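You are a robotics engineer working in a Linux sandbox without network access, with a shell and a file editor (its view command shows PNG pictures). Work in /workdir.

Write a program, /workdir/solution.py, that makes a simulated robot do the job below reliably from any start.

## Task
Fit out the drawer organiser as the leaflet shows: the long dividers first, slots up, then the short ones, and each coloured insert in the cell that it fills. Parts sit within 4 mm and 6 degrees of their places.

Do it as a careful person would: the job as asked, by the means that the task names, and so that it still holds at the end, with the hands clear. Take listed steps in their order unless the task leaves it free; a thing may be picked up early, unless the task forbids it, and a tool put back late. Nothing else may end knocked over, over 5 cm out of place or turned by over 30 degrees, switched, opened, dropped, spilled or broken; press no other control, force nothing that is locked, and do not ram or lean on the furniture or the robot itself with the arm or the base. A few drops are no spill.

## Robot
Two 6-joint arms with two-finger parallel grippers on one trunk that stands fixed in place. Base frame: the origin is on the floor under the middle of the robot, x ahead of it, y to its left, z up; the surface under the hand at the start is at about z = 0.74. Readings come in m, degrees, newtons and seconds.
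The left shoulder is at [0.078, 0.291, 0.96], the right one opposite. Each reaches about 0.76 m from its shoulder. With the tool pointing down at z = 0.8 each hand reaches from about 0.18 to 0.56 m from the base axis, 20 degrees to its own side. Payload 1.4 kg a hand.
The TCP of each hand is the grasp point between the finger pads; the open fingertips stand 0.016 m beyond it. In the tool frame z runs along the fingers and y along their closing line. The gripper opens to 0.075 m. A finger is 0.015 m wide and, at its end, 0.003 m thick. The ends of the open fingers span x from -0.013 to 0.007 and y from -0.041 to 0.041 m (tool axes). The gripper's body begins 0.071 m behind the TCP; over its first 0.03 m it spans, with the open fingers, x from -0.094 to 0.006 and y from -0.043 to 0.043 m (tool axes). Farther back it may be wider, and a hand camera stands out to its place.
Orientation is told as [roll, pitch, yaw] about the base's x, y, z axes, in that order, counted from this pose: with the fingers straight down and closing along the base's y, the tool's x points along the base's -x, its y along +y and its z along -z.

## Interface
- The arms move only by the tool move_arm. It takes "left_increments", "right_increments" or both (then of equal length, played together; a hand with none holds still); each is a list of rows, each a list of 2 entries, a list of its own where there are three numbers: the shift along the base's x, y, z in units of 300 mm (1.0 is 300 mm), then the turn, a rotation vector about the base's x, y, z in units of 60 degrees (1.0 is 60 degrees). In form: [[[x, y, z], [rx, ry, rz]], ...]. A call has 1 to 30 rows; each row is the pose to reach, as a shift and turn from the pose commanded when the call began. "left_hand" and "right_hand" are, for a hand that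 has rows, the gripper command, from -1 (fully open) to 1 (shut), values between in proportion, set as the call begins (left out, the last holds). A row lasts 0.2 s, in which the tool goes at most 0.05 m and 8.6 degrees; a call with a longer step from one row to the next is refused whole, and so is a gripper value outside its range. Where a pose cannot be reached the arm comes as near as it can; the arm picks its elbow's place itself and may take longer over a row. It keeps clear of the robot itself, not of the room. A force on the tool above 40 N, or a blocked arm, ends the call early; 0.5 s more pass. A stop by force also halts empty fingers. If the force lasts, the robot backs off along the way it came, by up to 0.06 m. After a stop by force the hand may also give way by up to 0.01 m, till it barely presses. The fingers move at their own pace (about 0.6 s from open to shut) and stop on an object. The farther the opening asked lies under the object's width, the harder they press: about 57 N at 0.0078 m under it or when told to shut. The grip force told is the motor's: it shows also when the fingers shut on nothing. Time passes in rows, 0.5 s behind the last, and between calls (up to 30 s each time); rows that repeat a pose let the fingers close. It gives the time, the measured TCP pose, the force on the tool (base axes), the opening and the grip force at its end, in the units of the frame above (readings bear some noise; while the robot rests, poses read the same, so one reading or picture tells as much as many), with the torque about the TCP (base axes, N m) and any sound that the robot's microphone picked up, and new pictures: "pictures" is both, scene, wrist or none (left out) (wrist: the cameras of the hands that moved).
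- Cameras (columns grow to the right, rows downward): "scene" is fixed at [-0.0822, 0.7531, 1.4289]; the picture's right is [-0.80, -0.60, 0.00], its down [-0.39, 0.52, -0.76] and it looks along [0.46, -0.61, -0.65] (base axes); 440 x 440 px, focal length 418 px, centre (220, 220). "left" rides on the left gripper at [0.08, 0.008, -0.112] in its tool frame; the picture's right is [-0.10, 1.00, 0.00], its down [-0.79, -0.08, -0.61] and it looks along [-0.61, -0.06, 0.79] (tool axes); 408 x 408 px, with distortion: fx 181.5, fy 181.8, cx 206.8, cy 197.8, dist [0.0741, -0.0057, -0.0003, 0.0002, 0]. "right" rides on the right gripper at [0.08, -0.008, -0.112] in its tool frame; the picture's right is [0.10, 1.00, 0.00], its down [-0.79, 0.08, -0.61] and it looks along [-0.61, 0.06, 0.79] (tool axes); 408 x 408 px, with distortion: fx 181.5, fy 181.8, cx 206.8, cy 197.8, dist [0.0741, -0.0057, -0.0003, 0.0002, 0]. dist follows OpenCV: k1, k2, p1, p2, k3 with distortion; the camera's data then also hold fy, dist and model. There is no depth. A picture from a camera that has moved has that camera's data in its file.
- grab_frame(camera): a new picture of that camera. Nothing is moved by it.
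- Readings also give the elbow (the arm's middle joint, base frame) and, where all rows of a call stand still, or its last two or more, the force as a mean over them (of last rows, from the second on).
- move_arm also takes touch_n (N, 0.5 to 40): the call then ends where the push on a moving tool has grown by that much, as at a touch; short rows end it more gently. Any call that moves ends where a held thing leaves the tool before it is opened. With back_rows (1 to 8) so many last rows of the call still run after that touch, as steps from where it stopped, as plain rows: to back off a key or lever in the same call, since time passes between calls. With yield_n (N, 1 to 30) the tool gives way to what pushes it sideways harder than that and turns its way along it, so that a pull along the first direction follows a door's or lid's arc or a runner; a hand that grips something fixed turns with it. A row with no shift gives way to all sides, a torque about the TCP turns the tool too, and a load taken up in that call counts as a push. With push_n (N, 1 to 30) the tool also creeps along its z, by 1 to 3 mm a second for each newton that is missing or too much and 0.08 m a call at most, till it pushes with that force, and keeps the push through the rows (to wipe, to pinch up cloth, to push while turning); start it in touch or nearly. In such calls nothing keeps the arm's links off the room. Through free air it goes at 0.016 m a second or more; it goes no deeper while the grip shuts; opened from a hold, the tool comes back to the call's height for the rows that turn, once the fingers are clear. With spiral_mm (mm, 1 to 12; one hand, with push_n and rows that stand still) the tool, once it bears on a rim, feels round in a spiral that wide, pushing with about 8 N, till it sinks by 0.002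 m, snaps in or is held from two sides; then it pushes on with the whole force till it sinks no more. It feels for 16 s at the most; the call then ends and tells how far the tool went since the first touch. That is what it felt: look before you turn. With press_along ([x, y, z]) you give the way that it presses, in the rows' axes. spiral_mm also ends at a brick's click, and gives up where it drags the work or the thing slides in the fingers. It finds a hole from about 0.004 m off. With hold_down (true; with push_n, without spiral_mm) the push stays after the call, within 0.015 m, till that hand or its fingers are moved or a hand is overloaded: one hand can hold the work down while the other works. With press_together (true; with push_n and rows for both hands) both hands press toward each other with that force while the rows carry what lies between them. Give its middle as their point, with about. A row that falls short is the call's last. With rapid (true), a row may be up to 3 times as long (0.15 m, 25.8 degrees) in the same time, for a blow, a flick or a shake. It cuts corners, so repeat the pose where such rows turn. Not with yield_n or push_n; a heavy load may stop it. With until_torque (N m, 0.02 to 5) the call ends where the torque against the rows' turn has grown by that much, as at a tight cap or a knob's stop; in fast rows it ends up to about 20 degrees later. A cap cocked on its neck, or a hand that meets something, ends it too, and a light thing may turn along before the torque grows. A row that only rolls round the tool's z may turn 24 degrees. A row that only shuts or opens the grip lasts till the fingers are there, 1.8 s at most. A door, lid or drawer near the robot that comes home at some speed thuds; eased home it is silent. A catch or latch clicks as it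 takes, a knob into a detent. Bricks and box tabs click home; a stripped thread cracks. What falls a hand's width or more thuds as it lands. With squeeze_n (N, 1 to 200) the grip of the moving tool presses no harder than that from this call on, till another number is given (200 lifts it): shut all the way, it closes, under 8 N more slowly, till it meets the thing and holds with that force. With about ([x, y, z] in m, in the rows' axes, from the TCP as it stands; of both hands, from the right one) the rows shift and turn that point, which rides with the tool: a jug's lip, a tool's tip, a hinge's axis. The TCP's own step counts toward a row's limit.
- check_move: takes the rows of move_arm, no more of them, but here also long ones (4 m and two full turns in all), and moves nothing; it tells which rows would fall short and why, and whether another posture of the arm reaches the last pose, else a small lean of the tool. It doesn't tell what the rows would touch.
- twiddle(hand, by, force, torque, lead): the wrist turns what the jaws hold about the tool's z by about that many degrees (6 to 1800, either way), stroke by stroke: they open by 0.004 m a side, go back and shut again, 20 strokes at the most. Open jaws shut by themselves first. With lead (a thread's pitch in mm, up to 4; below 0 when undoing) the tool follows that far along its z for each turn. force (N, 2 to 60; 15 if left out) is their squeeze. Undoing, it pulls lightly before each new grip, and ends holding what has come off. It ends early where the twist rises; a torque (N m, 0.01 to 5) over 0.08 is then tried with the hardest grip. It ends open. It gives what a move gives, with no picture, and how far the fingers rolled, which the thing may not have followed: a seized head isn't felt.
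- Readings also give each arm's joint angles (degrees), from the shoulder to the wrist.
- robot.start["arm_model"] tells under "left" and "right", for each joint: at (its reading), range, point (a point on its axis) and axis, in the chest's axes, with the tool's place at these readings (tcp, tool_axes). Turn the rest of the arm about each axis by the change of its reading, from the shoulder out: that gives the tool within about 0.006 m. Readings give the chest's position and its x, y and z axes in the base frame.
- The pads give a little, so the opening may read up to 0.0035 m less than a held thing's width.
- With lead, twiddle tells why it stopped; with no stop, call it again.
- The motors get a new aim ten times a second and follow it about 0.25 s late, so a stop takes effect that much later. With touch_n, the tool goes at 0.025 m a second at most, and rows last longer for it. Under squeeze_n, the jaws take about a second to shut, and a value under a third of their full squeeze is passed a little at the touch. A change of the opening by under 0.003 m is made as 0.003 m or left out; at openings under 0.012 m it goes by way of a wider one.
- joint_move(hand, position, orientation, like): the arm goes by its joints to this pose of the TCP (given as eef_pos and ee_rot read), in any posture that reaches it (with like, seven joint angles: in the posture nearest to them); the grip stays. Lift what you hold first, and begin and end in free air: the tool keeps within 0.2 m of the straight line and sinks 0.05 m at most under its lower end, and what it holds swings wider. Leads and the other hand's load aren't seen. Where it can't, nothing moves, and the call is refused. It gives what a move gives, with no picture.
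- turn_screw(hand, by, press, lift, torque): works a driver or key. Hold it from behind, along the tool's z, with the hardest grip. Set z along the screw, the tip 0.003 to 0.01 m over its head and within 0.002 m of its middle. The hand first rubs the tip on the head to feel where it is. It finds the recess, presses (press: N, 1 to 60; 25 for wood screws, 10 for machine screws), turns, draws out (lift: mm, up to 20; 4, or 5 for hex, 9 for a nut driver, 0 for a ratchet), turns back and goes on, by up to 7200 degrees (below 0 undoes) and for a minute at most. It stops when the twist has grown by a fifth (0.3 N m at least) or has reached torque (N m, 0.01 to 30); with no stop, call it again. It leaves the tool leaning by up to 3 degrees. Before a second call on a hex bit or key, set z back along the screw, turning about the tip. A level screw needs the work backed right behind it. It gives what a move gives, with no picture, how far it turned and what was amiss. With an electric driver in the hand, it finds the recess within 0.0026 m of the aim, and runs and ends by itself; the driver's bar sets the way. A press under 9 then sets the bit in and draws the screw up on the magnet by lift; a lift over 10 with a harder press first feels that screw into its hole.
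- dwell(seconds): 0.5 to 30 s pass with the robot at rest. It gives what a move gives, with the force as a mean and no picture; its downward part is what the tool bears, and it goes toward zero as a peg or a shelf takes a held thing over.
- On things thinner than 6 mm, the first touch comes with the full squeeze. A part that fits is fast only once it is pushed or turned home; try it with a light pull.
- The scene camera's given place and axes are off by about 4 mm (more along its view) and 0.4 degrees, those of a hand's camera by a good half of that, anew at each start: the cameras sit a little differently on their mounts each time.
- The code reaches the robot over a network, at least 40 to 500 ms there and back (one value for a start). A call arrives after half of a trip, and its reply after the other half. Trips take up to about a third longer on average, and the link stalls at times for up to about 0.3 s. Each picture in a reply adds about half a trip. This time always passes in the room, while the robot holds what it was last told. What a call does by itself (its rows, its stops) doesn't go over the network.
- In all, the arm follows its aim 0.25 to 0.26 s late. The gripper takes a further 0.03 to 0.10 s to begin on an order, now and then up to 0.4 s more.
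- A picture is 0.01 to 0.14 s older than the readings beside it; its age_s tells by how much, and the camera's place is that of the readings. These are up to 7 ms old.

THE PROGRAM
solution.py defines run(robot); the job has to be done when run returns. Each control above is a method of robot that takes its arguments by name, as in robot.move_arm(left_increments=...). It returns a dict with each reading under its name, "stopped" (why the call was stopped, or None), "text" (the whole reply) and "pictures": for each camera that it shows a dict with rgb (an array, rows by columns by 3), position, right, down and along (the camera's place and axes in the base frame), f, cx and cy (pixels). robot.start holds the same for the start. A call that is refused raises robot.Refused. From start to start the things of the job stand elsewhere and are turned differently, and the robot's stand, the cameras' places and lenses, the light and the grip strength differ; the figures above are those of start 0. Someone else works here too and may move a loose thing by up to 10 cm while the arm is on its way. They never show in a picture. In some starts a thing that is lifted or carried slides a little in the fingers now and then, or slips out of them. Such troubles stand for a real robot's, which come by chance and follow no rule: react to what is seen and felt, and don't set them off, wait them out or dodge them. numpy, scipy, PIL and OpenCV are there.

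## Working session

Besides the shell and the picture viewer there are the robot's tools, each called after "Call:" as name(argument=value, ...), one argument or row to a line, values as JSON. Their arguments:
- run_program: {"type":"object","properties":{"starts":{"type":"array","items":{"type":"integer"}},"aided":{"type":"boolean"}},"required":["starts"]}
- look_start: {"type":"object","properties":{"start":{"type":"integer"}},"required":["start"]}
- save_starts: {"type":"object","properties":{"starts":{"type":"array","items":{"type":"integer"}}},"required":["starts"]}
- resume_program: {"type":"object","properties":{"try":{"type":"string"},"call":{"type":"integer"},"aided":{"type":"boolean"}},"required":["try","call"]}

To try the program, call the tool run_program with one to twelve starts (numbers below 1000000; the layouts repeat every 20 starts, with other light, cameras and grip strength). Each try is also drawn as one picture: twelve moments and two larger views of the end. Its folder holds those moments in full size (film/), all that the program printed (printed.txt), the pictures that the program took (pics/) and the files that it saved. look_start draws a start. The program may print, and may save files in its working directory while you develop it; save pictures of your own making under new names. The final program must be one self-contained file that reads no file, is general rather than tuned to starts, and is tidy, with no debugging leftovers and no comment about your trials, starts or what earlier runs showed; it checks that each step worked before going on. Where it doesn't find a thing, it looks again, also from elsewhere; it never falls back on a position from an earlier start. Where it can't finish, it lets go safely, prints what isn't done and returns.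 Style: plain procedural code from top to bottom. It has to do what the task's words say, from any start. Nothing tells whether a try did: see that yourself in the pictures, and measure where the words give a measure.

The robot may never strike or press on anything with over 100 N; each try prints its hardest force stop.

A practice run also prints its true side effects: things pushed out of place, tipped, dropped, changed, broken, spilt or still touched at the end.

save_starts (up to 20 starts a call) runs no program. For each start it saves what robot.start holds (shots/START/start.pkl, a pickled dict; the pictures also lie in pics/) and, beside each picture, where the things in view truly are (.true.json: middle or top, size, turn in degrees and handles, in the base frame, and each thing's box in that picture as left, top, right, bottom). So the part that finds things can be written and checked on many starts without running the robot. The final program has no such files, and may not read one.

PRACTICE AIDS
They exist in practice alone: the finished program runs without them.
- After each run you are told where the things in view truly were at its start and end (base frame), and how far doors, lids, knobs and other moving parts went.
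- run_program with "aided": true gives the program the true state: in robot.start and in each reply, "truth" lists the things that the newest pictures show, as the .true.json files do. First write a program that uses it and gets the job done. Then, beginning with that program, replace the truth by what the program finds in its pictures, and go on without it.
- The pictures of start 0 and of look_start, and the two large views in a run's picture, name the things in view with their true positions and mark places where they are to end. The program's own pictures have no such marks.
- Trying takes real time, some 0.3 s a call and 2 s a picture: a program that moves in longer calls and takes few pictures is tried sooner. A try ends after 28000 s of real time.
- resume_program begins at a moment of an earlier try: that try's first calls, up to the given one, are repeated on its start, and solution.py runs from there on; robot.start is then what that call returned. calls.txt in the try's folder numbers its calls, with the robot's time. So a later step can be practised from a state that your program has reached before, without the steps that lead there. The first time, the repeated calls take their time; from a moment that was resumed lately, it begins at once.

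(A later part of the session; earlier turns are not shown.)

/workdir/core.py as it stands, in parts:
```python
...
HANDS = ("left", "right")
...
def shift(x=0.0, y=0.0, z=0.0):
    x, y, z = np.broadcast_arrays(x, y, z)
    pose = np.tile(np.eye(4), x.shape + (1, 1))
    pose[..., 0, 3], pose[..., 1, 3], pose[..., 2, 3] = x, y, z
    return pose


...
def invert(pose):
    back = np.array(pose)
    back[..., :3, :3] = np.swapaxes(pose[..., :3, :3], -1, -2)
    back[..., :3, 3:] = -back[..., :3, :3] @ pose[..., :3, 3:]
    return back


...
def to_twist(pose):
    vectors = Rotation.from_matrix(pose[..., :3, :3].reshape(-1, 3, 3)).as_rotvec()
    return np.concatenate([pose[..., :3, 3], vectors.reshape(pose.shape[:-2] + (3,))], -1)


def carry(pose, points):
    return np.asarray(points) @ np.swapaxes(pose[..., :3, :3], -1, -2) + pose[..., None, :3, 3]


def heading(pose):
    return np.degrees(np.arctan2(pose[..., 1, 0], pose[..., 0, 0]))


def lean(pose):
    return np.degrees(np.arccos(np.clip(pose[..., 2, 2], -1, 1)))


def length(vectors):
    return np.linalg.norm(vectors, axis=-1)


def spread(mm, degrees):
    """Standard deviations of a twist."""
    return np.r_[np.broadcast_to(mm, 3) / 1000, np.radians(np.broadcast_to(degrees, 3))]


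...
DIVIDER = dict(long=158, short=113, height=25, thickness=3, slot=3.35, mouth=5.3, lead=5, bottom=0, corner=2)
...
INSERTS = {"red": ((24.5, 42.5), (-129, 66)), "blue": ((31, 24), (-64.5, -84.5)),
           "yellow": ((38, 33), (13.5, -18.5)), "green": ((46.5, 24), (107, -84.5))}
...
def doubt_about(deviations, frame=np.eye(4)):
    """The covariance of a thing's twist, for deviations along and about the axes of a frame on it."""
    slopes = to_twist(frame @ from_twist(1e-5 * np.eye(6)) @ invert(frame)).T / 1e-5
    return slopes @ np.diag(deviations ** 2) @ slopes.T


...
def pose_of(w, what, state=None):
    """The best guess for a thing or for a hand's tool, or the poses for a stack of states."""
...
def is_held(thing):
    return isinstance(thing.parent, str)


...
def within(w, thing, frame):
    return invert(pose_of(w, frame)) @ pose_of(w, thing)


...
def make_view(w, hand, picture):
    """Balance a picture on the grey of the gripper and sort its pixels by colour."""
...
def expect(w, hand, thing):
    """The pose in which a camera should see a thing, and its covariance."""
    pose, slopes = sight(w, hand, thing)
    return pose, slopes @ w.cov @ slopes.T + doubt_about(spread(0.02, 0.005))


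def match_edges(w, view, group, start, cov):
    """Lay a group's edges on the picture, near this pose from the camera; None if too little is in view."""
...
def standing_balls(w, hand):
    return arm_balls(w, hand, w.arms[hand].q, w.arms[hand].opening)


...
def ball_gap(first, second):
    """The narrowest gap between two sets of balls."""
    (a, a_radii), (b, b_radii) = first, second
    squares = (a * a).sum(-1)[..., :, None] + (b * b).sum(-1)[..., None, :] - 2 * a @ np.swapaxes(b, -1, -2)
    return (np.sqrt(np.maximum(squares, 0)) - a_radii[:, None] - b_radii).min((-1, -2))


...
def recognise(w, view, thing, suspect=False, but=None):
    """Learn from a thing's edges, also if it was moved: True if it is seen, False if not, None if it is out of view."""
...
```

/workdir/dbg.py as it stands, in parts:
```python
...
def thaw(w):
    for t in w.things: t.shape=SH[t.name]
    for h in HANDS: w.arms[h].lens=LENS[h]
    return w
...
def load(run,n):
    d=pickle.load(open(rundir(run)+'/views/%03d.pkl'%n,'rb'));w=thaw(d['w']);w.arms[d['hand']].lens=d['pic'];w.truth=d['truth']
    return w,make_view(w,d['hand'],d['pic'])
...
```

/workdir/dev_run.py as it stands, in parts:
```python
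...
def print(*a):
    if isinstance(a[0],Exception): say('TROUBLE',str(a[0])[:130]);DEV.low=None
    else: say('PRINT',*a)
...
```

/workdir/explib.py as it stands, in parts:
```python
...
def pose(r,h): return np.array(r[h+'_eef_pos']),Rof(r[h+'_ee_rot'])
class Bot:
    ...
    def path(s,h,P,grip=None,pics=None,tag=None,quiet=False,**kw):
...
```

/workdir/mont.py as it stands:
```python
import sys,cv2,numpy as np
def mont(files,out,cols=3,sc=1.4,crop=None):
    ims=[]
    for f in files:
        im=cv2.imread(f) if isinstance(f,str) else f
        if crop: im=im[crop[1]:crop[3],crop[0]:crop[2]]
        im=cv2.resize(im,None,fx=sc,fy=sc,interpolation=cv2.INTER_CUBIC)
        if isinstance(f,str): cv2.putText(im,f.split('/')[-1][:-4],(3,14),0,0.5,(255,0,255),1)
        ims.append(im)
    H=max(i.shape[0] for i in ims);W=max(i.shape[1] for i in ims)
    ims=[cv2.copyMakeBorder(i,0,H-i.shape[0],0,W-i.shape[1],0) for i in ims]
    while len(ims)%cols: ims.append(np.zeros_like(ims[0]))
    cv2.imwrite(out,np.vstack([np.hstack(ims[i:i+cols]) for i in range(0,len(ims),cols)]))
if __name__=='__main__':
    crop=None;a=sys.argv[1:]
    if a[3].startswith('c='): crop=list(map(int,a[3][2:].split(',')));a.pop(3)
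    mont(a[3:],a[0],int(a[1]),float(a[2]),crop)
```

View /workdir/v/a.png

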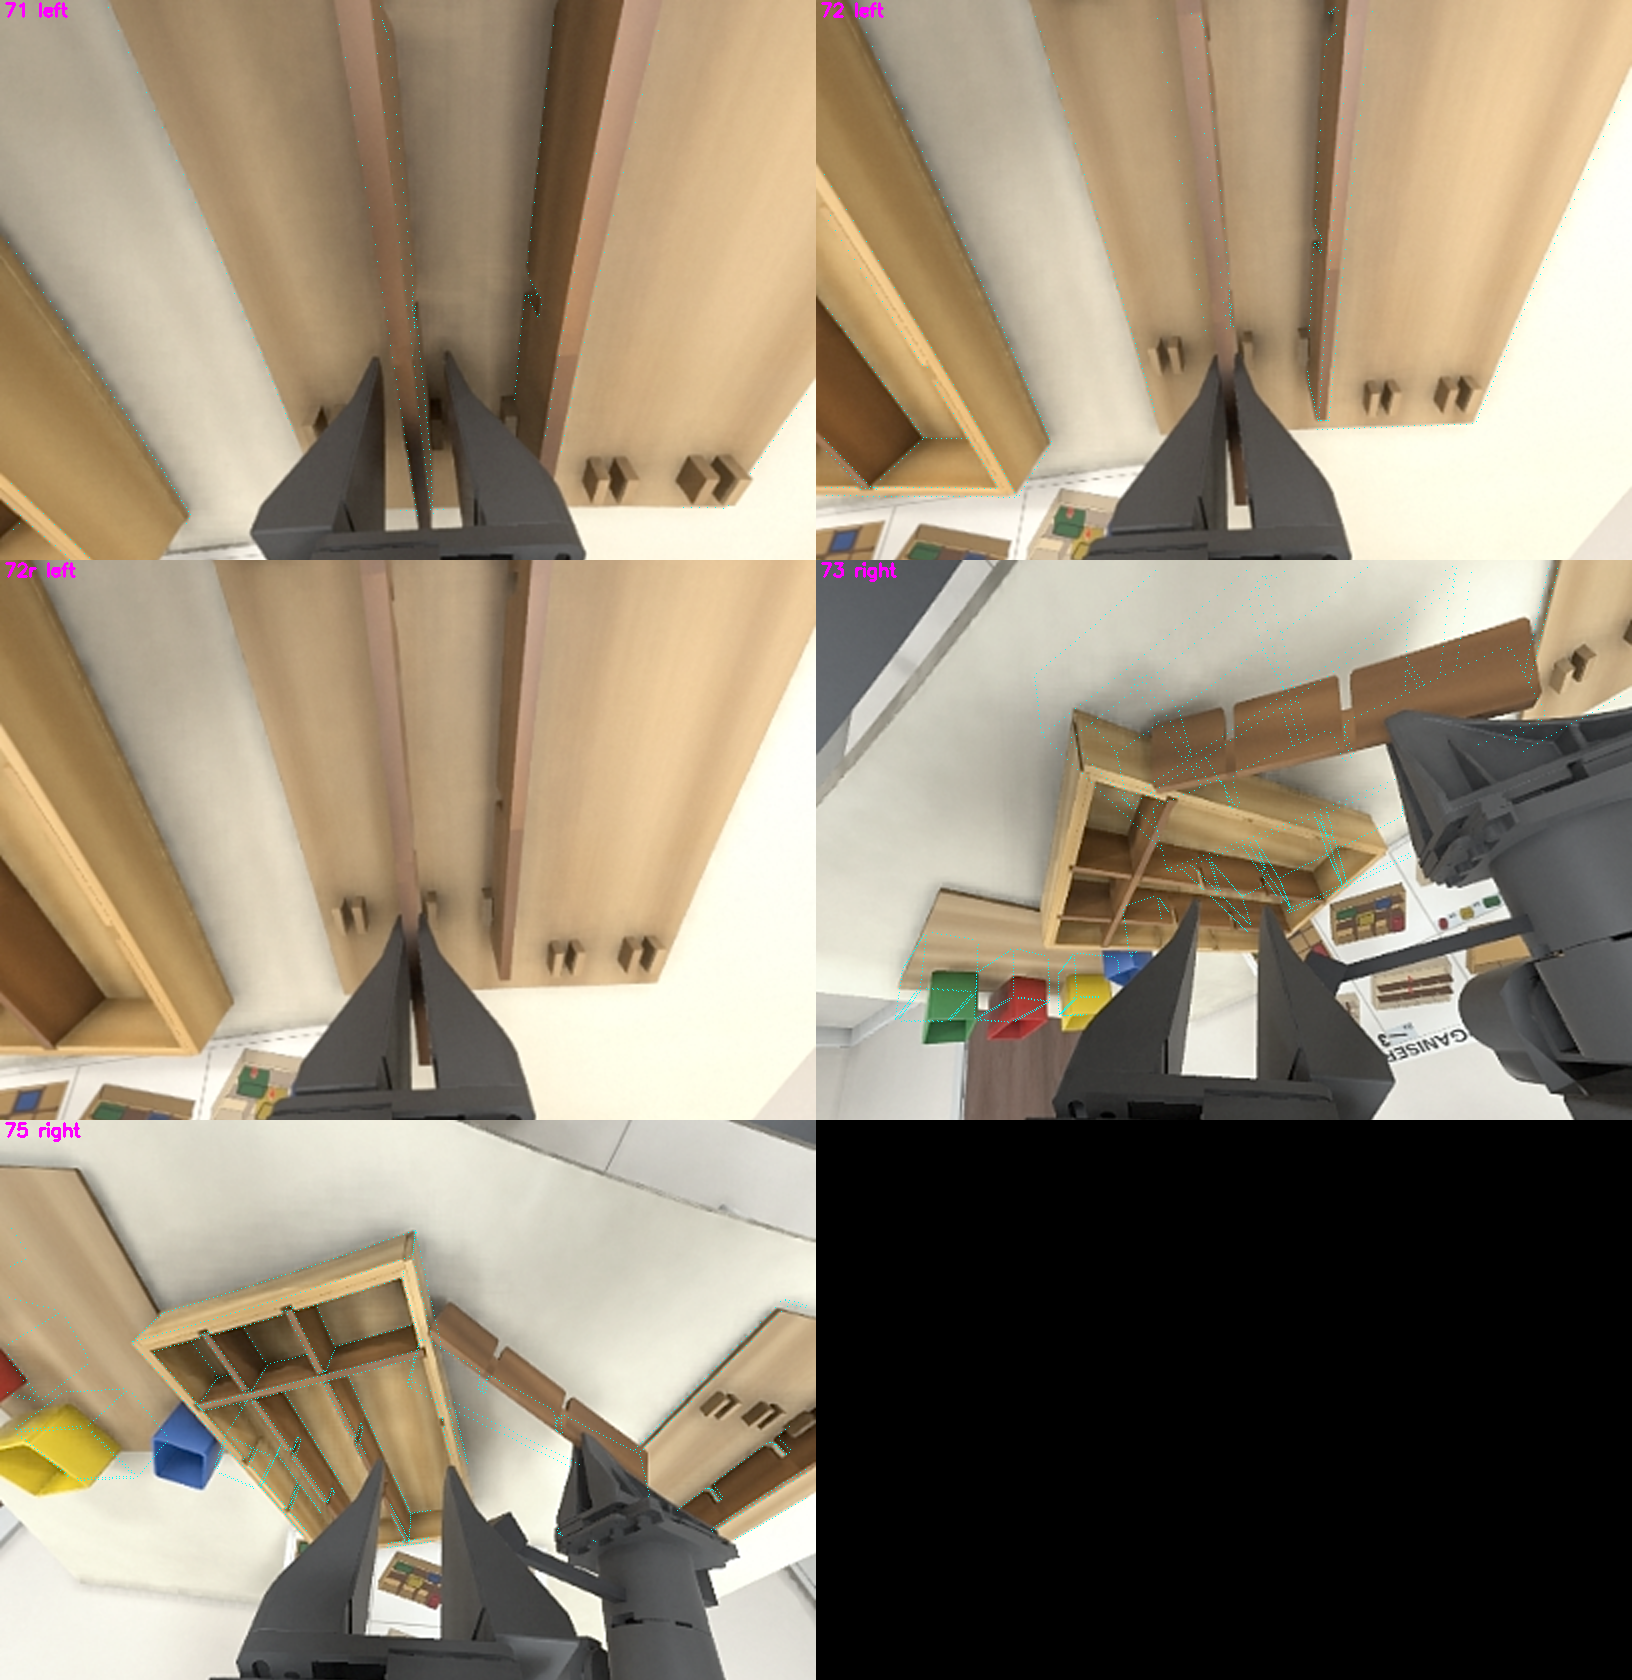

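```bash
cd /workdir && cat > t47.py <<'E'
# slides of held parts: model (before learning) against truth, per snap
from dbg import *
import re,os
NAMES={'long':'long divider','short':'short divider',**{c:c+' insert' for c in INSERTS}}
for d in sorted(sum([glob.glob(f'runs/{r}_start*') for r in sys.argv[1:]],[])):
    ctx={};ev='';k=0
    for l in open(d+'/log.txt'):
        a=l.split()
        if len(a)<2: continue
        if a[1] in('TAKE','LOWER','HANDOVER','SETDOWN','shut','TROUBLE'): ev=a[1];k=0
        if a[1]=='snap': ctx[int(a[2])]=(ev,k,a[0]);k+=1
        if 'left the tool' in l and 'TEXT' in l: print(d[5:],'SLIPOUT after',ev,k,'call',a[0])
    last=-9
    for n in sorted(ctx):
        f=d+'/views/%03d.pkl'%n
        if not os.path.exists(f): continue
        v=pickle.load(open(f,'rb'));w=v['w']
        for p in w.things:
            if is_held(p) and v['truth'].get(NAMES[p.name]):
                P=pose_of(w,p);t=min(v['truth'][NAMES[p.name]],key=lambda x:length(P[:3,3]-x['centre']));e=(t['centre']-P[:3,3])*1e3
                if 8<length(e)<70 and abs(e[2])>6:
                    if n-last>3: print(d[5:],n,ctx[n],p.name,v['hand'][0],p.parent[0],'err',e.round(),'tilt %d model %.0f'%(t['tilt'],lean(P)),'grip',(invert(p.pose)[:3,3]*1e3).round())
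                    last=n
E
python3 t47.py 026 027 028 030
```

```text
026_start0 SLIPOUT after shut 0 call 44
026_start12 172 ('shut', 0, '453') green r r err [-7. -9.  7.] tilt 2 model 3 grip [ 0. 23. 31.]
026_start13 141 ('shut', 0, '391') green r r err [-2. -5.  6.] tilt 2 model 2 grip [ 1. 23. 30.]
026_start16 96 ('LOWER', 0, '254') short l r err [ 1.  9. -6.] tilt 3 model 1 grip [-16.   0.   8.]
026_start17 SLIPOUT after shut 0 call 59
026_start2 190 ('shut', 0, '564') green r r err [-4. -3.  6.] tilt 2 model 2 grip [ 1. 23. 30.]
026_start5 20 ('TAKE', 0, '67') long r l err [ 11.  -9. -11.] tilt 27 model 30 grip [73.  0.  8.]
027_start22 44 ('HANDOVER', 3, '163') long l l err [ 22.   2. -36.] tilt 6 model 6 grip [75. -0.  9.]
027_start22 65 ('HANDOVER', 3, '263') long l l err [ 26.  14. -29.] tilt 21 model 21 grip [75. -0.  9.]
027_start25 30 ('LOWER', 5, '109') long r r err [15. -7. -6.] tilt 3 model 0 grip [-75.   0.   7.]
027_start25 50 ('LOWER', 25, '151') long r r err [  8. -10.  -8.] tilt 0 model 2 grip [-75.   0.   7.]
027_start25 137 ('LOWER', 14, '355') long l l err [ 7. -8.  7.] tilt 3 model 0 grip [29.  0.  9.]
027_start25 247 ('LOWER', 1, '623') long l l err [ 5. -8.  9.] tilt 1 model 0 grip [ 3. -0.  7.]
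027_start25 268 ('LOWER', 22, '667') long l l err [ 7. -8.  6.] tilt 2 model 2 grip [ 3. -0.  7.]
027_start25 295 ('LOWER', 5, '733') long l l err [ 8. -1. -8.] tilt 3 model 1 grip [ 3. -0.  7.]
027_start25 314 ('LOWER', 24, '786') long l l err [ 8. -5.  9.] tilt 9 model 1 grip [ 3. -0.  7.]
027_start25 323 ('LOWER', 33, '806') long l l err [ 8. -4.  7.] tilt 9 model 0 grip [ 3. -0.  7.]
027_start25 354 ('LOWER', 20, '889') long r r err [ 9. -6. -8.] tilt 3 model 3 grip [-120.    0.    8.]
027_start25 364 ('LOWER', 30, '909') long r r err [  9.  -7. -19.] tilt 6 model 1 grip [-120.    0.    8.]
027_start25 416 ('LOWER', 30, '1033') long l l err [ 7. -4.  7.] tilt 1 model 1 grip [-15.   0.   8.]
027_start25 439 ('LOWER', 1, '1099') long l l err [ 7. -9. 11.] tilt 1 model 0 grip [-15.   0.   8.]
027_start26 106 ('LOWER', 7, '299') red r r err [-11.  -2.   6.] tilt 1 model 1 grip [ -4. -41.  30.]
027_start28 53 ('HANDOVER', 2, '203') long l l err [  3.  17. -16.] tilt 13 model 13 grip [-58.  -0.   8.]
027_start28 63 ('TROUBLE', 0, '261') long r l err [10. 14. -7.] tilt 15 model 17 grip [-58.  -0.   8.]
027_start28 74 ('TAKE', 0, '295') long r l err [15. 25. -8.] tilt 20 model 20 grip [-58.  -0.   8.]
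027_start28 90 ('HANDOVER', 0, '377') long r l err [  8.  40. -19.] tilt 11 model 14 grip [-58.  -0.   8.]
027_start28 105 ('LOWER', 9, '412') long r r err [ 4. 50.  6.] tilt 4 model 2 grip [77. -0.  9.]
027_start28 192 ('LOWER', 32, '611') long r r err [ 9. 46. -7.] tilt 3 model 0 grip [77. -0.  9.]
027_start28 203 ('LOWER', 43, '635') long r r err [  7.  47. -12.] tilt 3 model 0 grip [77. -0.  9.]
027_start29 40 ('shut', 0, '104') long l l err [ -2.  -5. -27.] tilt 1 model 1 grip [ 0.  0. 10.]
028_start22 115 ('HANDOVER', 0, '317') short r l err [ 4.  0. -9.] tilt 28 model 29 grip [-74.   0.   8.]
028_start25 SLIPOUT after shut 0 call 113
028_start32 SLIPOUT after shut 0 call 63
028_start38 SLIPOUT after shut 0 call 52
028_start38 SLIPOUT after TAKE 2 call 205
028_start38 SLIPOUT after TAKE 2 call 268
028_start38 SLIPOUT after TROUBLE 0 call 300
028_start41 SLIPOUT after shut 1 call 249
028_start41 99 ('shut', 0, '248') short r r err [ -2.  -0. -25.] tilt 4 model 1 grip [-13.   0.   9.]
030_start43 21 ('TAKE', 0, '58') long r l err [  3.  -1. -12.] tilt 14 model 17 grip [-75.  -0.   8.]
030_start44 28 ('HANDOVER', 0, '75') long r l err [  5.   0. -11.] tilt 25 model 23 grip [107.  -0.   9.]
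030_start44 72 ('shut', 0, '204') short l l err [  1.  -1. -28.] tilt 8 model 2 grip [44.  0.  6.]
030_start45 75 ('TAKE', 3, '229') short l r err [-1.  2.  8.] tilt 17 model 17 grip [-90.   0.   8.]
030_start45 88 ('TROUBLE', 0, '293') short l r err [-2.  5. 10.] tilt 21 model 23 grip [-90.   0.   8.]
030_start45 94 ('TROUBLE', 1, '324') short l r err [  3.  -5. -11.] tilt 5 model 8 grip [-90.   0.   8.]
030_start45 107 ('TAKE', 2, '354') short l r err [ 1.  1. 15.] tilt 8 model 8 grip [-90.   0.   8.]
030_start50 SLIPOUT after LOWER 0 call 225
030_start51 60 ('shut', 0, '166') short l l err [ -2.   0. -29.] tilt 0 model 1 grip [-14.   0.  10.]
030_start58 22 ('LOWER', 0, '67') long r l err [ -1.  -0. -10.] tilt 1 model 0 grip [-0.  0. 10.]
```

```bash
cd /workdir && cat > t48.py <<'E'
# own-camera slide detection right after the lift
from dbg import *
import os,core
NAMES={'long':'long divider','short':'short divider',**{c:c+' insert' for c in INSERTS}}
rows=[]
for d in sorted(sum([glob.glob(f'runs/{r}') for r in sys.argv[1:]],[])):
    ev='';L=[]
    for l in open(d+'/log.txt'):
        a=l.split()
        if len(a)<2: continue
        if a[1] in('TAKE','LOWER','HANDOVER','SETDOWN','shut','TROUBLE'): ev=a[1]
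        if a[1]=='snap':
            if ev=='shut': L.append(int(a[2]))
            ev=''
    for n in L:
        w,v=load(d[5:]+'/..'[:0],n) if False else (None,None)
        dd=pickle.load(open(d+'/views/%03d.pkl'%n,'rb'));w=thaw(dd['w']);w.arms[dd['hand']].lens=dd['pic'];v=make_view(w,dd['hand'],dd['pic'])
        for p in w.things:
            if is_held(p) and p.parent==v.hand and p.name in DIVIDER and dd['truth'].get(NAMES[p.name]):
                def err():
                    P=pose_of(w,p);t=min(dd['truth'][NAMES[p.name]],key=lambda x:length(P[:3,3]-x['centre']));return '%4.0f/%2d,%2.0f'%((t['centre']-P[:3,3])[2]*1e3,t['tilt'],lean(P))
                for t in (w.case,w.rack): recognise(w,v,t,but=p)
                e0=err();start,cov=expect(w,v.hand,p);m=match_edges(w,v,[p],start,cov);G=invert(within(w,p,p.parent))
                out=[]
                for s in (0,.012,.024):
                    st=start@G@shift(z=s)@invert(G)
                    x=match_edges(w,v,[p],st,cov+doubt_about(spread([3,.5,6],[.5,5,.5]),G))
                    out.append('%5.1f q%.2f dz%3.0f t%3.0f'%(x.merit,x.quality,1e3*to_twist(invert(G)@invert(start)@x.pose@G)[2],np.degrees(to_twist(invert(G)@invert(start)@x.pose@G)[4])) if x else 'none')
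                print(d[5:].replace('_start','_'),n,p.name[0],e0,'|','%5.1f q%.2f'%(m.merit,m.quality) if m else None,'|',' | '.join(out))
E
python3 t48.py 027_start29 028_start41 030_start44 030_start51 030_start50 030_start45 030_start42 030_start47
```

```text
027_29 18 l   -0/ 0, 0 |  13.4 q0.44 |  13.2 q0.44 dz  2 t  1 |  14.1 q0.45 dz  4 t  3 |  10.3 q0.39 dz 10 t  5
027_29 40 l  -27/ 1, 1 |  23.9 q0.63 |  32.6 q0.77 dz  1 t -0 |  36.9 q0.73 dz 23 t -4 |  36.9 q0.72 dz 27 t -1
027_29 53 s    1/ 0, 0 |  18.1 q0.54 |  16.9 q0.54 dz -5 t -3 |  23.0 q0.59 dz 12 t  0 |  24.8 q0.58 dz 24 t  0
027_29 68 s   -3/ 3, 2 |  12.1 q0.44 |  12.3 q0.45 dz -0 t -2 |  12.2 q0.44 dz  5 t  0 |   8.7 q0.38 dz 15 t  5
027_29 89 s   -0/ 1, 1 |  19.2 q0.56 |  18.2 q0.55 dz -0 t  0 |  17.9 q0.53 dz  4 t  3 |  11.7 q0.44 dz 12 t  7
028_41 15 l   -0/ 1, 1 |  27.5 q0.70 |  27.0 q0.70 dz -0 t -0 |  25.9 q0.67 dz  3 t  2 |  25.8 q0.60 dz 18 t  3
028_41 54 l   -1/ 0, 1 |  25.5 q0.61 |  25.6 q0.61 dz  1 t  0 |  30.5 q0.67 dz  5 t  2 |  25.3 q0.60 dz  8 t  5
028_41 71 s    0/ 1, 1 |  14.8 q0.45 |  14.7 q0.45 dz -1 t -0 |  13.6 q0.43 dz  2 t  0 |   8.0 q0.34 dz 18 t  1
028_41 84 s   -0/ 0, 0 |  15.2 q0.47 |  15.2 q0.47 dz  1 t -0 |   7.7 q0.36 dz  4 t  1 |   1.4 q0.27 dz 19 t -1
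028_41 99 s  -24/ 4, 1 |   4.8 q0.33 |  12.8 q0.44 dz  5 t -3 |  16.9 q0.49 dz  9 t -1 |  15.6 q0.44 dz 18 t  3
028_41 114 s    3/101,101 |  51.4 q0.80 |  51.5 q0.80 dz  0 t -0 |  51.7 q0.80 dz  0 t -0 |  51.8 q0.80 dz  1 t -0
030_42 22 l   -0/ 1, 1 |  12.6 q0.51 |  12.5 q0.51 dz  0 t  1 |  12.6 q0.50 dz  3 t  2 |   7.2 q0.38 dz 21 t -0
030_42 46 l    0/ 2, 2 |  16.0 q0.54 |  16.8 q0.55 dz  1 t  0 |  17.1 q0.55 dz  3 t  1 |   5.7 q0.33 dz 17 t -1
030_42 59 s   -1/ 2, 2 |  11.5 q0.54 |  11.4 q0.56 dz -1 t  0 |  12.0 q0.55 dz  4 t  2 |   5.5 q0.37 dz 14 t  2
030_42 88 s    0/ 1, 2 |  18.8 q0.73 |  18.5 q0.72 dz  1 t -1 |  19.2 q0.72 dz  5 t  2 |  13.8 q0.56 dz 17 t  3
030_42 117 s   -0/ 1, 1 |   7.9 q0.51 |   8.1 q0.54 dz  1 t -1 |   9.4 q0.54 dz  5 t  1 |   8.8 q0.50 dz 12 t  2
030_44 14 l   -1/ 1, 1 |  34.0 q0.74 |  33.9 q0.74 dz  0 t  0 |  32.3 q0.72 dz  2 t  1 |  20.5 q0.49 dz 21 t  0
030_44 27 l   -0/ 1, 1 |  13.6 q0.56 |  12.4 q0.54 dz -2 t -1 |  11.7 q0.50 dz  3 t  1 |   7.8 q0.41 dz 14 t  5
030_44 58 s    1/ 2, 2 |  20.8 q0.59 |  21.4 q0.65 dz -7 t  2 |  20.0 q0.60 dz  0 t  5 |  19.4 q0.56 dz  7 t  2
030_44 72 s  -29/ 8, 2 |  15.7 q0.49 |  26.3 q0.63 dz  3 t -4 |  18.7 q0.50 dz 14 t -2 |  25.4 q0.57 dz 24 t -5
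030_44 97 s   -0/ 0, 0 |  20.6 q0.58 |  22.1 q0.62 dz -2 t -2 |  21.9 q0.61 dz  0 t -0 |   8.4 q0.39 dz 11 t  7
030_45 21 l   -0/ 0, 0 |  16.8 q0.51 |  29.6 q0.69 dz  1 t -1 |  30.5 q0.69 dz  8 t  3 |  29.2 q0.62 dz 24 t  0
030_45 39 l   -0/ 1, 1 |  21.7 q0.56 |  21.5 q0.57 dz -2 t -4 |  25.3 q0.59 dz  5 t  3 |  21.4 q0.53 dz 19 t -2
030_45 52 s    0/ 1, 1 |  25.7 q0.66 |  27.9 q0.68 dz  0 t -0 |  25.9 q0.64 dz  5 t  2 |  21.3 q0.55 dz 14 t  6
030_45 65 s   -0/ 1, 1 |   8.4 q0.37 |   7.1 q0.36 dz -3 t  1 |   7.2 q0.36 dz  3 t  3 |   6.5 q0.33 dz 24 t  0
030_45 122 s   -0/ 1, 1 |  19.6 q0.49 |  19.2 q0.49 dz -2 t -2 |  18.6 q0.48 dz  2 t  1 |  10.1 q0.37 dz 24 t  1
030_47 16 l   -0/ 1, 1 |  21.5 q0.58 |  21.5 q0.59 dz -1 t -1 |  25.7 q0.64 dz  7 t  4 |  16.1 q0.47 dz 21 t  3
030_47 29 l    0/ 1, 1 |  11.5 q0.46 |  11.9 q0.47 dz  1 t -0 |  11.1 q0.44 dz  3 t  1 |   1.3 q0.27 dz 19 t  1
030_47 46 s    0/ 1, 1 |   9.5 q0.41 |   9.9 q0.41 dz  1 t  1 |   5.1 q0.33 dz  4 t  1 |   6.7 q0.34 dz 15 t -2
030_47 61 s   -0/ 1, 1 |  23.0 q0.60 |  22.5 q0.60 dz -1 t -1 |  23.2 q0.60 dz  1 t  1 |  12.8 q0.42 dz 15 t  1
030_47 75 s   -0/ 1, 1 |  10.3 q0.57 |  19.5 q0.85 dz  2 t -1 |  21.7 q0.84 dz  7 t  1 |  19.4 q0.65 dz 22 t  0
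030_50 22 l   -1/ 1, 2 |  15.5 q0.61 |  15.6 q0.61 dz  0 t  0 |  17.6 q0.63 dz  4 t  1 |  10.7 q0.47 dz 22 t  0
030_50 39 l   -1/ 1, 1 |  14.6 q0.53 |  14.8 q0.53 dz  1 t -0 |  13.7 q0.50 dz  3 t  1 |   2.7 q0.29 dz 19 t -2
030_50 53 s   -1/ 1, 1 |  12.4 q0.58 |  12.3 q0.63 dz -1 t -0 |  13.7 q0.62 dz  4 t  1 |   8.4 q0.47 dz 18 t  1
030_50 75 s   -1/ 2, 2 |  17.4 q0.72 |  17.1 q0.70 dz  0 t  0 |  18.6 q0.73 dz  5 t  3 |  14.7 q0.62 dz 15 t  5
030_50 84 s    1/ 1, 1 |  17.4 q0.68 |  18.2 q0.70 dz  1 t -1 |  17.5 q0.68 dz  5 t  1 |  12.5 q0.56 dz 15 t  5
030_50 107 s   -1/ 1, 1 |  12.0 q0.69 |  11.0 q0.65 dz  1 t -1 |  12.1 q0.69 dz  5 t  1 |  12.4 q0.64 dz 12 t  1
030_51 17 l   -1/ 1, 1 |  21.4 q0.59 |  21.4 q0.59 dz  1 t  0 |  21.8 q0.59 dz  3 t  1 |  12.3 q0.41 dz 22 t -1
030_51 30 l   -1/ 0, 0 |  28.5 q0.67 |  28.7 q0.67 dz -0 t -0 |  28.3 q0.67 dz  5 t  3 |  28.4 q0.65 dz 11 t  6
030_51 47 s   -0/ 1, 1 |  11.5 q0.52 |   9.9 q0.50 dz -0 t  0 |  11.3 q0.51 dz  7 t  2 |   5.2 q0.36 dz 18 t  4
030_51 60 s  -28/ 0, 1 |   0.7 q0.26 |   1.1 q0.27 dz  2 t  0 |   2.2 q0.28 dz 12 t  1 |   1.6 q0.27 dz 29 t -1
030_51 86 s   -1/ 1, 1 |  23.9 q0.64 |  23.4 q0.64 dz -1 t -2 |  22.1 q0.62 dz  2 t  1 |  18.5 q0.52 dz  8 t  4
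```

```bash
cd /workdir && awk '($1>=205 && $1<=236) || ($1>=262 && $1<=311)' runs/030_start45/log.txt | cut -c1-120 | grep -v -E "votes|learn (case|rack)"; echo; awk '$1>=215 && $1<=226' runs/030_start50/log.txt | cut -c1-200 | grep -v -E "votes|learn (case|rack)"
```

```text
207 snap 69 right t=409 cam [ 24.7 -10.5 101.4]
207     learn short2 q0.61 n81 s1 [0.4 0.2 -0.3 | -0.05 0.09 0.01]
209   shut 0.005
215 HANDOVER short2 [0.35 0.04 0.89] hd 69 lean 16
218 snap 70 left t=425 cam [17.4 10.3 97.7]
218     learn short2 q0.73 n202 s2 [0.8 -0.7 -2.3 | -0.21 0.99 -0.05]
219 snap 71 right t=425 cam [ 27.6 -16.7  94.1]
219     learn short2 q0.71 n27 s0 [-0.0 -0.1 -0.1 | -0.03 -0.03 0.04]
219 TAKE left short2 60,0,9/180:0
222 snap 72 left t=433 cam [ 37.8  20.2 101.7]
222     learn short2 q0.56 n177 s3 [-0.1 -0.8 -5.1 | 0.47 0.67 -0.11]
224 snap 73 left t=435 cam [ 38.1  20.2 101.3]
224     learn short2 q0.46 n177 s1 [0.2 0.0 1.7 | 0.07 -0.04 0.03]
227 snap 74 left t=440 cam [38.8 19.2 97.2]
227     learn short2 q0.50 n151 s11 [-0.4 1.0 -5.0 | 0.85 0.83 -0.35]
229 snap 75 left t=443 cam [39.  19.1 96.5]
229     learn short2 q0.45 n144 s5 [-3.1 0.8 -2.0 | 0.97 2.70 0.00]
231 snap 76 left t=446 cam [39.7 18.9 95.6]
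231     learn short2 q0.53 n142 s19 [2.3 -1.3 5.8 | -1.88 -4.57 0.22]
234 TROUBLE the left hand missed the short part
262 snap 81 left t=527 cam [10.1  9.1 98.4]
264 snap 82 left t=530 cam [20.8 21.2 98.9]
265 DRAGGED 0.10104970861031415 [-0.1  0.   0. ]
265 HANDOVER short2 [0.35 0.05 0.91] hd 64 lean 21
268 snap 83 left t=541 cam [ 24.8  16.5 103. ]
268     locate rack False
268     learn short2 q0.72 n193 s1 [2.0 -0.0 3.4 | -0.26 0.63 0.03]
269 snap 84 right t=541 cam [ 24.2 -14.7  94.7]
269     learn short2 q0.65 n27 s1 [0.1 0.1 0.1 | -0.01 0.13 -0.07]
269 TAKE left short2 75,0,9/180:13
273 snap 85 left t=550 cam [ 34.6  18.9 107.3]
273     learn short2 q0.46 n141 s4 [1.7 -0.2 2.5 | -0.10 -2.61 0.43]
276 snap 86 left t=553 cam [ 34.1  18.5 108. ]
276     locate rack False
276     learn short2 q0.45 n139 s1 [-0.1 0.2 -1.2 | 0.01 0.05 0.01]
281 snap 87 left t=560 cam [ 35.8  18.8 103.9]
281     locate rack False
281     learn short2 q0.44 n101 s3 [-4.3 0.8 -10.3 | -0.55 5.47 0.42]
281 TROUBLE the short part has moved
293 snap 88 left t=579 cam [27.2 51.  96. ]
293 HANDOVER short2 [0.33 0.03 0.9 ] hd 96 lean 8
296 snap 89 left t=600 cam [16.2  8.6 98.4]
296     learn short2 q0.69 n209 s2 [1.3 -1.1 9.3 | 0.21 -2.90 -0.71]
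297 snap 90 right t=600 cam [ 36.  -19.5  91.3]
297     learn short2 q0.55 n28 s1 [0.1 0.0 0.0 | 0.06 0.07 -0.08]
297 TAKE left short2 -15,0,9/180:-24
301 snap 91 left t=608 cam [ 31.   14.4 102.7]
301     learn short2 q0.54 n150 s3 [-0.7 -0.9 -0.8 | 0.59 0.03 -0.08]
310 snap 92 left t=619 cam [32.  12.9 99. ]
310     learn short2 q0.69 n84 s0 [0.0 0.2 -0.8 | -0.01 0.22 0.01]
310 TROUBLE the short part has moved

216 snap 73 left t=378 cam [32.3 16.2 85. ]
216     learn short4 q0.59 n148 s1 [-0.1 -0.1 -0.1 | 0.04 -0.01 0.07]
221 snap 74 left t=386 cam [35.3 15.6 81.6]
221     learn short4 q0.45 n121 s1 [0.9 -0.1 -0.0 | -0.06 0.01 0.19]
222   shut 0.005
224 snap 75 left t=390 cam [34.9 16.  88.9]
224     learn short4 q0.72 n37 s0 [-0.2 0.1 0.2 | 0.05 -0.04 0.04]
224 LOWER short4 left 58,0,8/179:-40 [-29.   0.]
225   TEXT stopped in row 5 (left hand): the held thing left the tool; the commanded pose is now the measured one stopped in row 5 (left hand): the held thing left the tool; the commanded pose is now 
225 TROUBLE the left arm was stopped: stopped in row 5 (left hand): the held thing left the tool; the commanded pose is now the measured one
```

```bash
cd /workdir && python3 dbg.py 030_start45 1.3 72 74 76 89 91 92; sed -n 298,310p runs/030_start45/calls.txt | tr '\n' ';'; python3 - <<'E'
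from dbg import *
for n in (89,90,91,92):
    w,v=load('030_start45',n);p=w.dividers[2];P=pose_of(w,p);t=min(w.truth['short divider'],key=lambda x:length(P[:3,3]-x['centre']))
    print(n,P[:3,3],heading(P).round(1),lean(P).round(1),t['centre'],t['yaw'],t['tilt'],'L in part',(within(w,'left',p)[:3,3]*1e3).round(1),w.arms['left'].opening,[w.arms[h].q.round(1) for h in HANDS],ball_gap(standing_balls(w,'left'),standing_balls(w,'right')).round(3))
E
```

```text
298 603.2 s move_arm;299 603.8 s check_move;300 607.7 s move_arm;301 608.2 s grab_frame;302 609.2 s check_move;303 611.2 s move_arm;304 611.6 s check_move;305 614.0 s move_arm;306 614.5 s check_move;307 616.4 s move_arm;308 616.9 s check_move;309 618.9 s move_arm;310 619.4 s grab_frame;89 [0.332 0.028 0.891] 96.2 7.6 [0.331, 0.03, 0.901] 96.0 7 L in part [41.6 18.1 80.3] 0.0257 [array([ 51.2, -19.4, 133.9,  19.8, 115.1,  52.3]), array([ 27.7,   1.8, 128.6,  15.3,  45.5, -57.4])] 0.106
90 [0.332 0.029 0.9  ] 95.9 7.8 [0.331, 0.03, 0.901] 96.0 7 L in part [44.8 19.  68.4] 0.0257 [array([ 51.2, -19.4, 133.9,  19.8, 115.1,  52.3]), array([ 27.7,   1.8, 128.6,  15.3,  45.5, -57.4])] 0.107
91 [0.332 0.029 0.9  ] 95.8 7.7 [0.332, 0.03, 0.902] 96.0 7 L in part [ 3.4  0.4 48.8] 0.0257 [array([ 45.5,   9.5, 101.1,  46.7,  81. , -31.3]), array([ 27.7,   1.8, 128.6,  15.3,  45.5, -57.4])] 0.033
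92 [0.338 0.015 0.884] 93.9 5.9 [0.337, 0.014, 0.884] 94.0 6 L in part [-1.4  0.  29.5] 0.0257 [array([ 46.2,  14.4, 103.3,  38.8,  80.6, -30.7]), array([ 26.8,   2.3, 128.8,  17. ,  48. , -58. ])] 0.014
```

View /workdir/v/a.png

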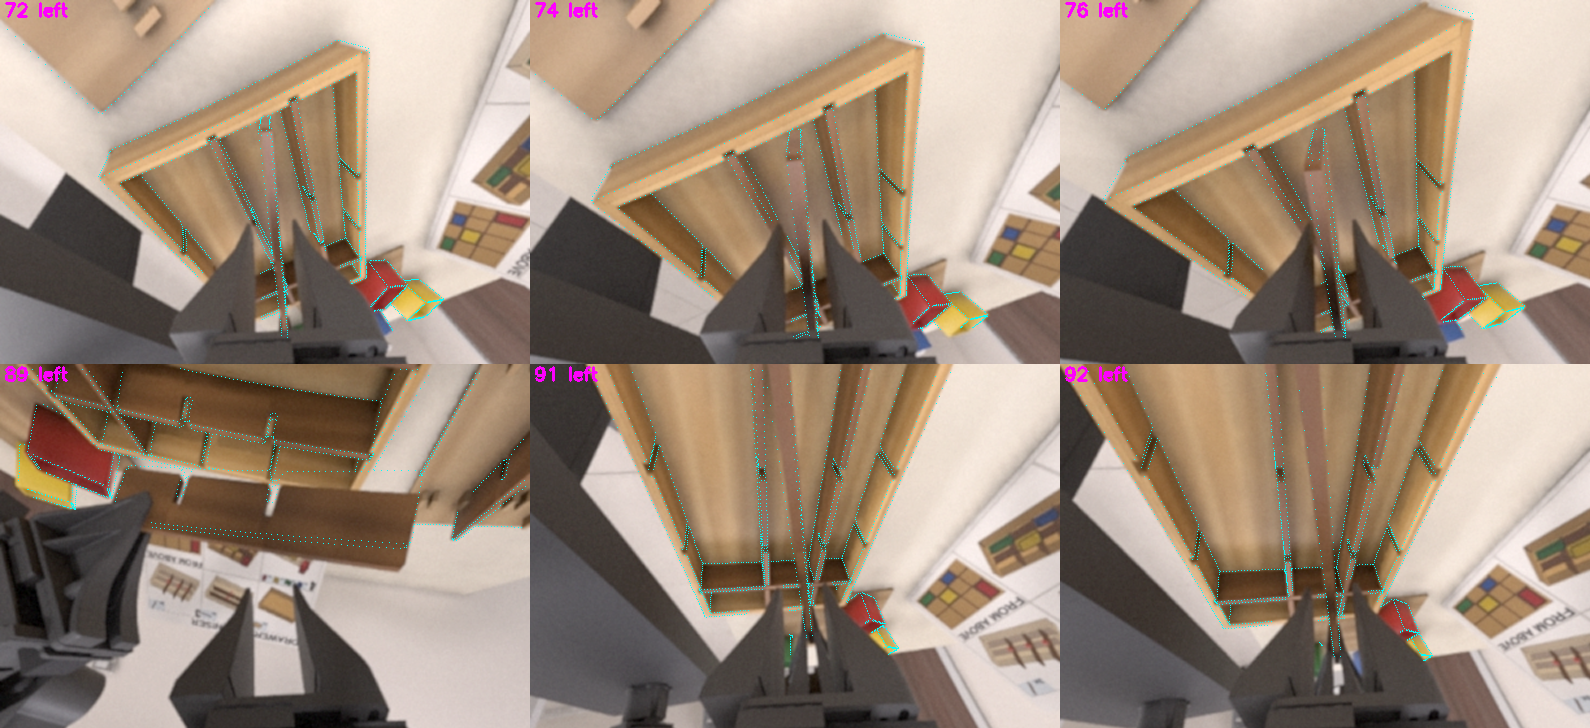

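```bash
cd /workdir && python3 - <<'E'
from dbg import *
for n in (91,92):
    w,v=load('030_start45',n)
    (a,ra),(b,rb)=standing_balls(w,'left'),standing_balls(w,'right')
    D=length(a[:,None]-b)-ra[:,None]-rb
    TL,TR=pose_of(w,'left'),pose_of(w,'right')
    for k in np.argsort(D,axis=None)[:6]:
        i,j=np.unravel_index(k,D.shape);print(n,i,j,round(D[i,j]*1e3),(carry(invert(TL),a[i][None])*1e3).round(),ra[i],(carry(invert(TR),b[j][None])*1e3).round(),rb[j])
    print((invert(TL)@TR).round(3))
E
ls runs/030_start45/film; python3 - <<'E'
import re
print(open('/workdir/runs/030_start45/printed.txt').read()[:500])
E
```

```text
91 10 21 33 [[-81.  25. -76.]] 0.015 [[-82. -14. -77.]] 0.015
91 21 10 33 [[-82. -23. -76.]] 0.015 [[-82.  13. -76.]] 0.015
91 21 23 35 [[-82. -23. -76.]] 0.015 [[-76.  28. -88.]] 0.022
91 10 22 36 [[-81.  25. -76.]] 0.015 [[-76. -28. -89.]] 0.022
91 23 21 40 [[-75.  29. -88.]] 0.022 [[-82. -14. -77.]] 0.015
91 22 10 40 [[-76. -27. -88.]] 0.022 [[-82.  13. -76.]] 0.015
[[-0.3   -0.003  0.954 -0.07 ]
 [-0.008 -1.    -0.006  0.   ]
 [ 0.954 -0.009  0.3    0.075]
 [ 0.     0.     0.     1.   ]]
92 21 10 14 [[-82. -25. -76.]] 0.015 [[-83.  14. -76.]] 0.015
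92 10 21 15 [[-82.  23. -76.]] 0.015 [[-83. -13. -76.]] 0.015
92 21 23 18 [[-82. -25. -76.]] 0.015 [[-77.  28. -88.]] 0.022
92 10 22 19 [[-82.  23. -76.]] 0.015 [[-77. -28. -88.]] 0.022
92 22 10 19 [[-76. -29. -88.]] 0.022 [[-83.  14. -76.]] 0.015
92 23 21 20 [[-77.  27. -88.]] 0.022 [[-83. -13. -76.]] 0.015
[[-0.336  0.014  0.942 -0.075]
 [-0.033 -0.999  0.003 -0.004]
 [ 0.941 -0.03   0.337  0.052]
 [ 0.     0.     0.     1.   ]]
00_0s.png
01_48s.png
02_94s.png
03_159s.png
04_222s.png
05_309s.png
06_428s.png
07_608s.png
08_840s.png
09_985s.png
10_1155s.png
11_1325s.png
```

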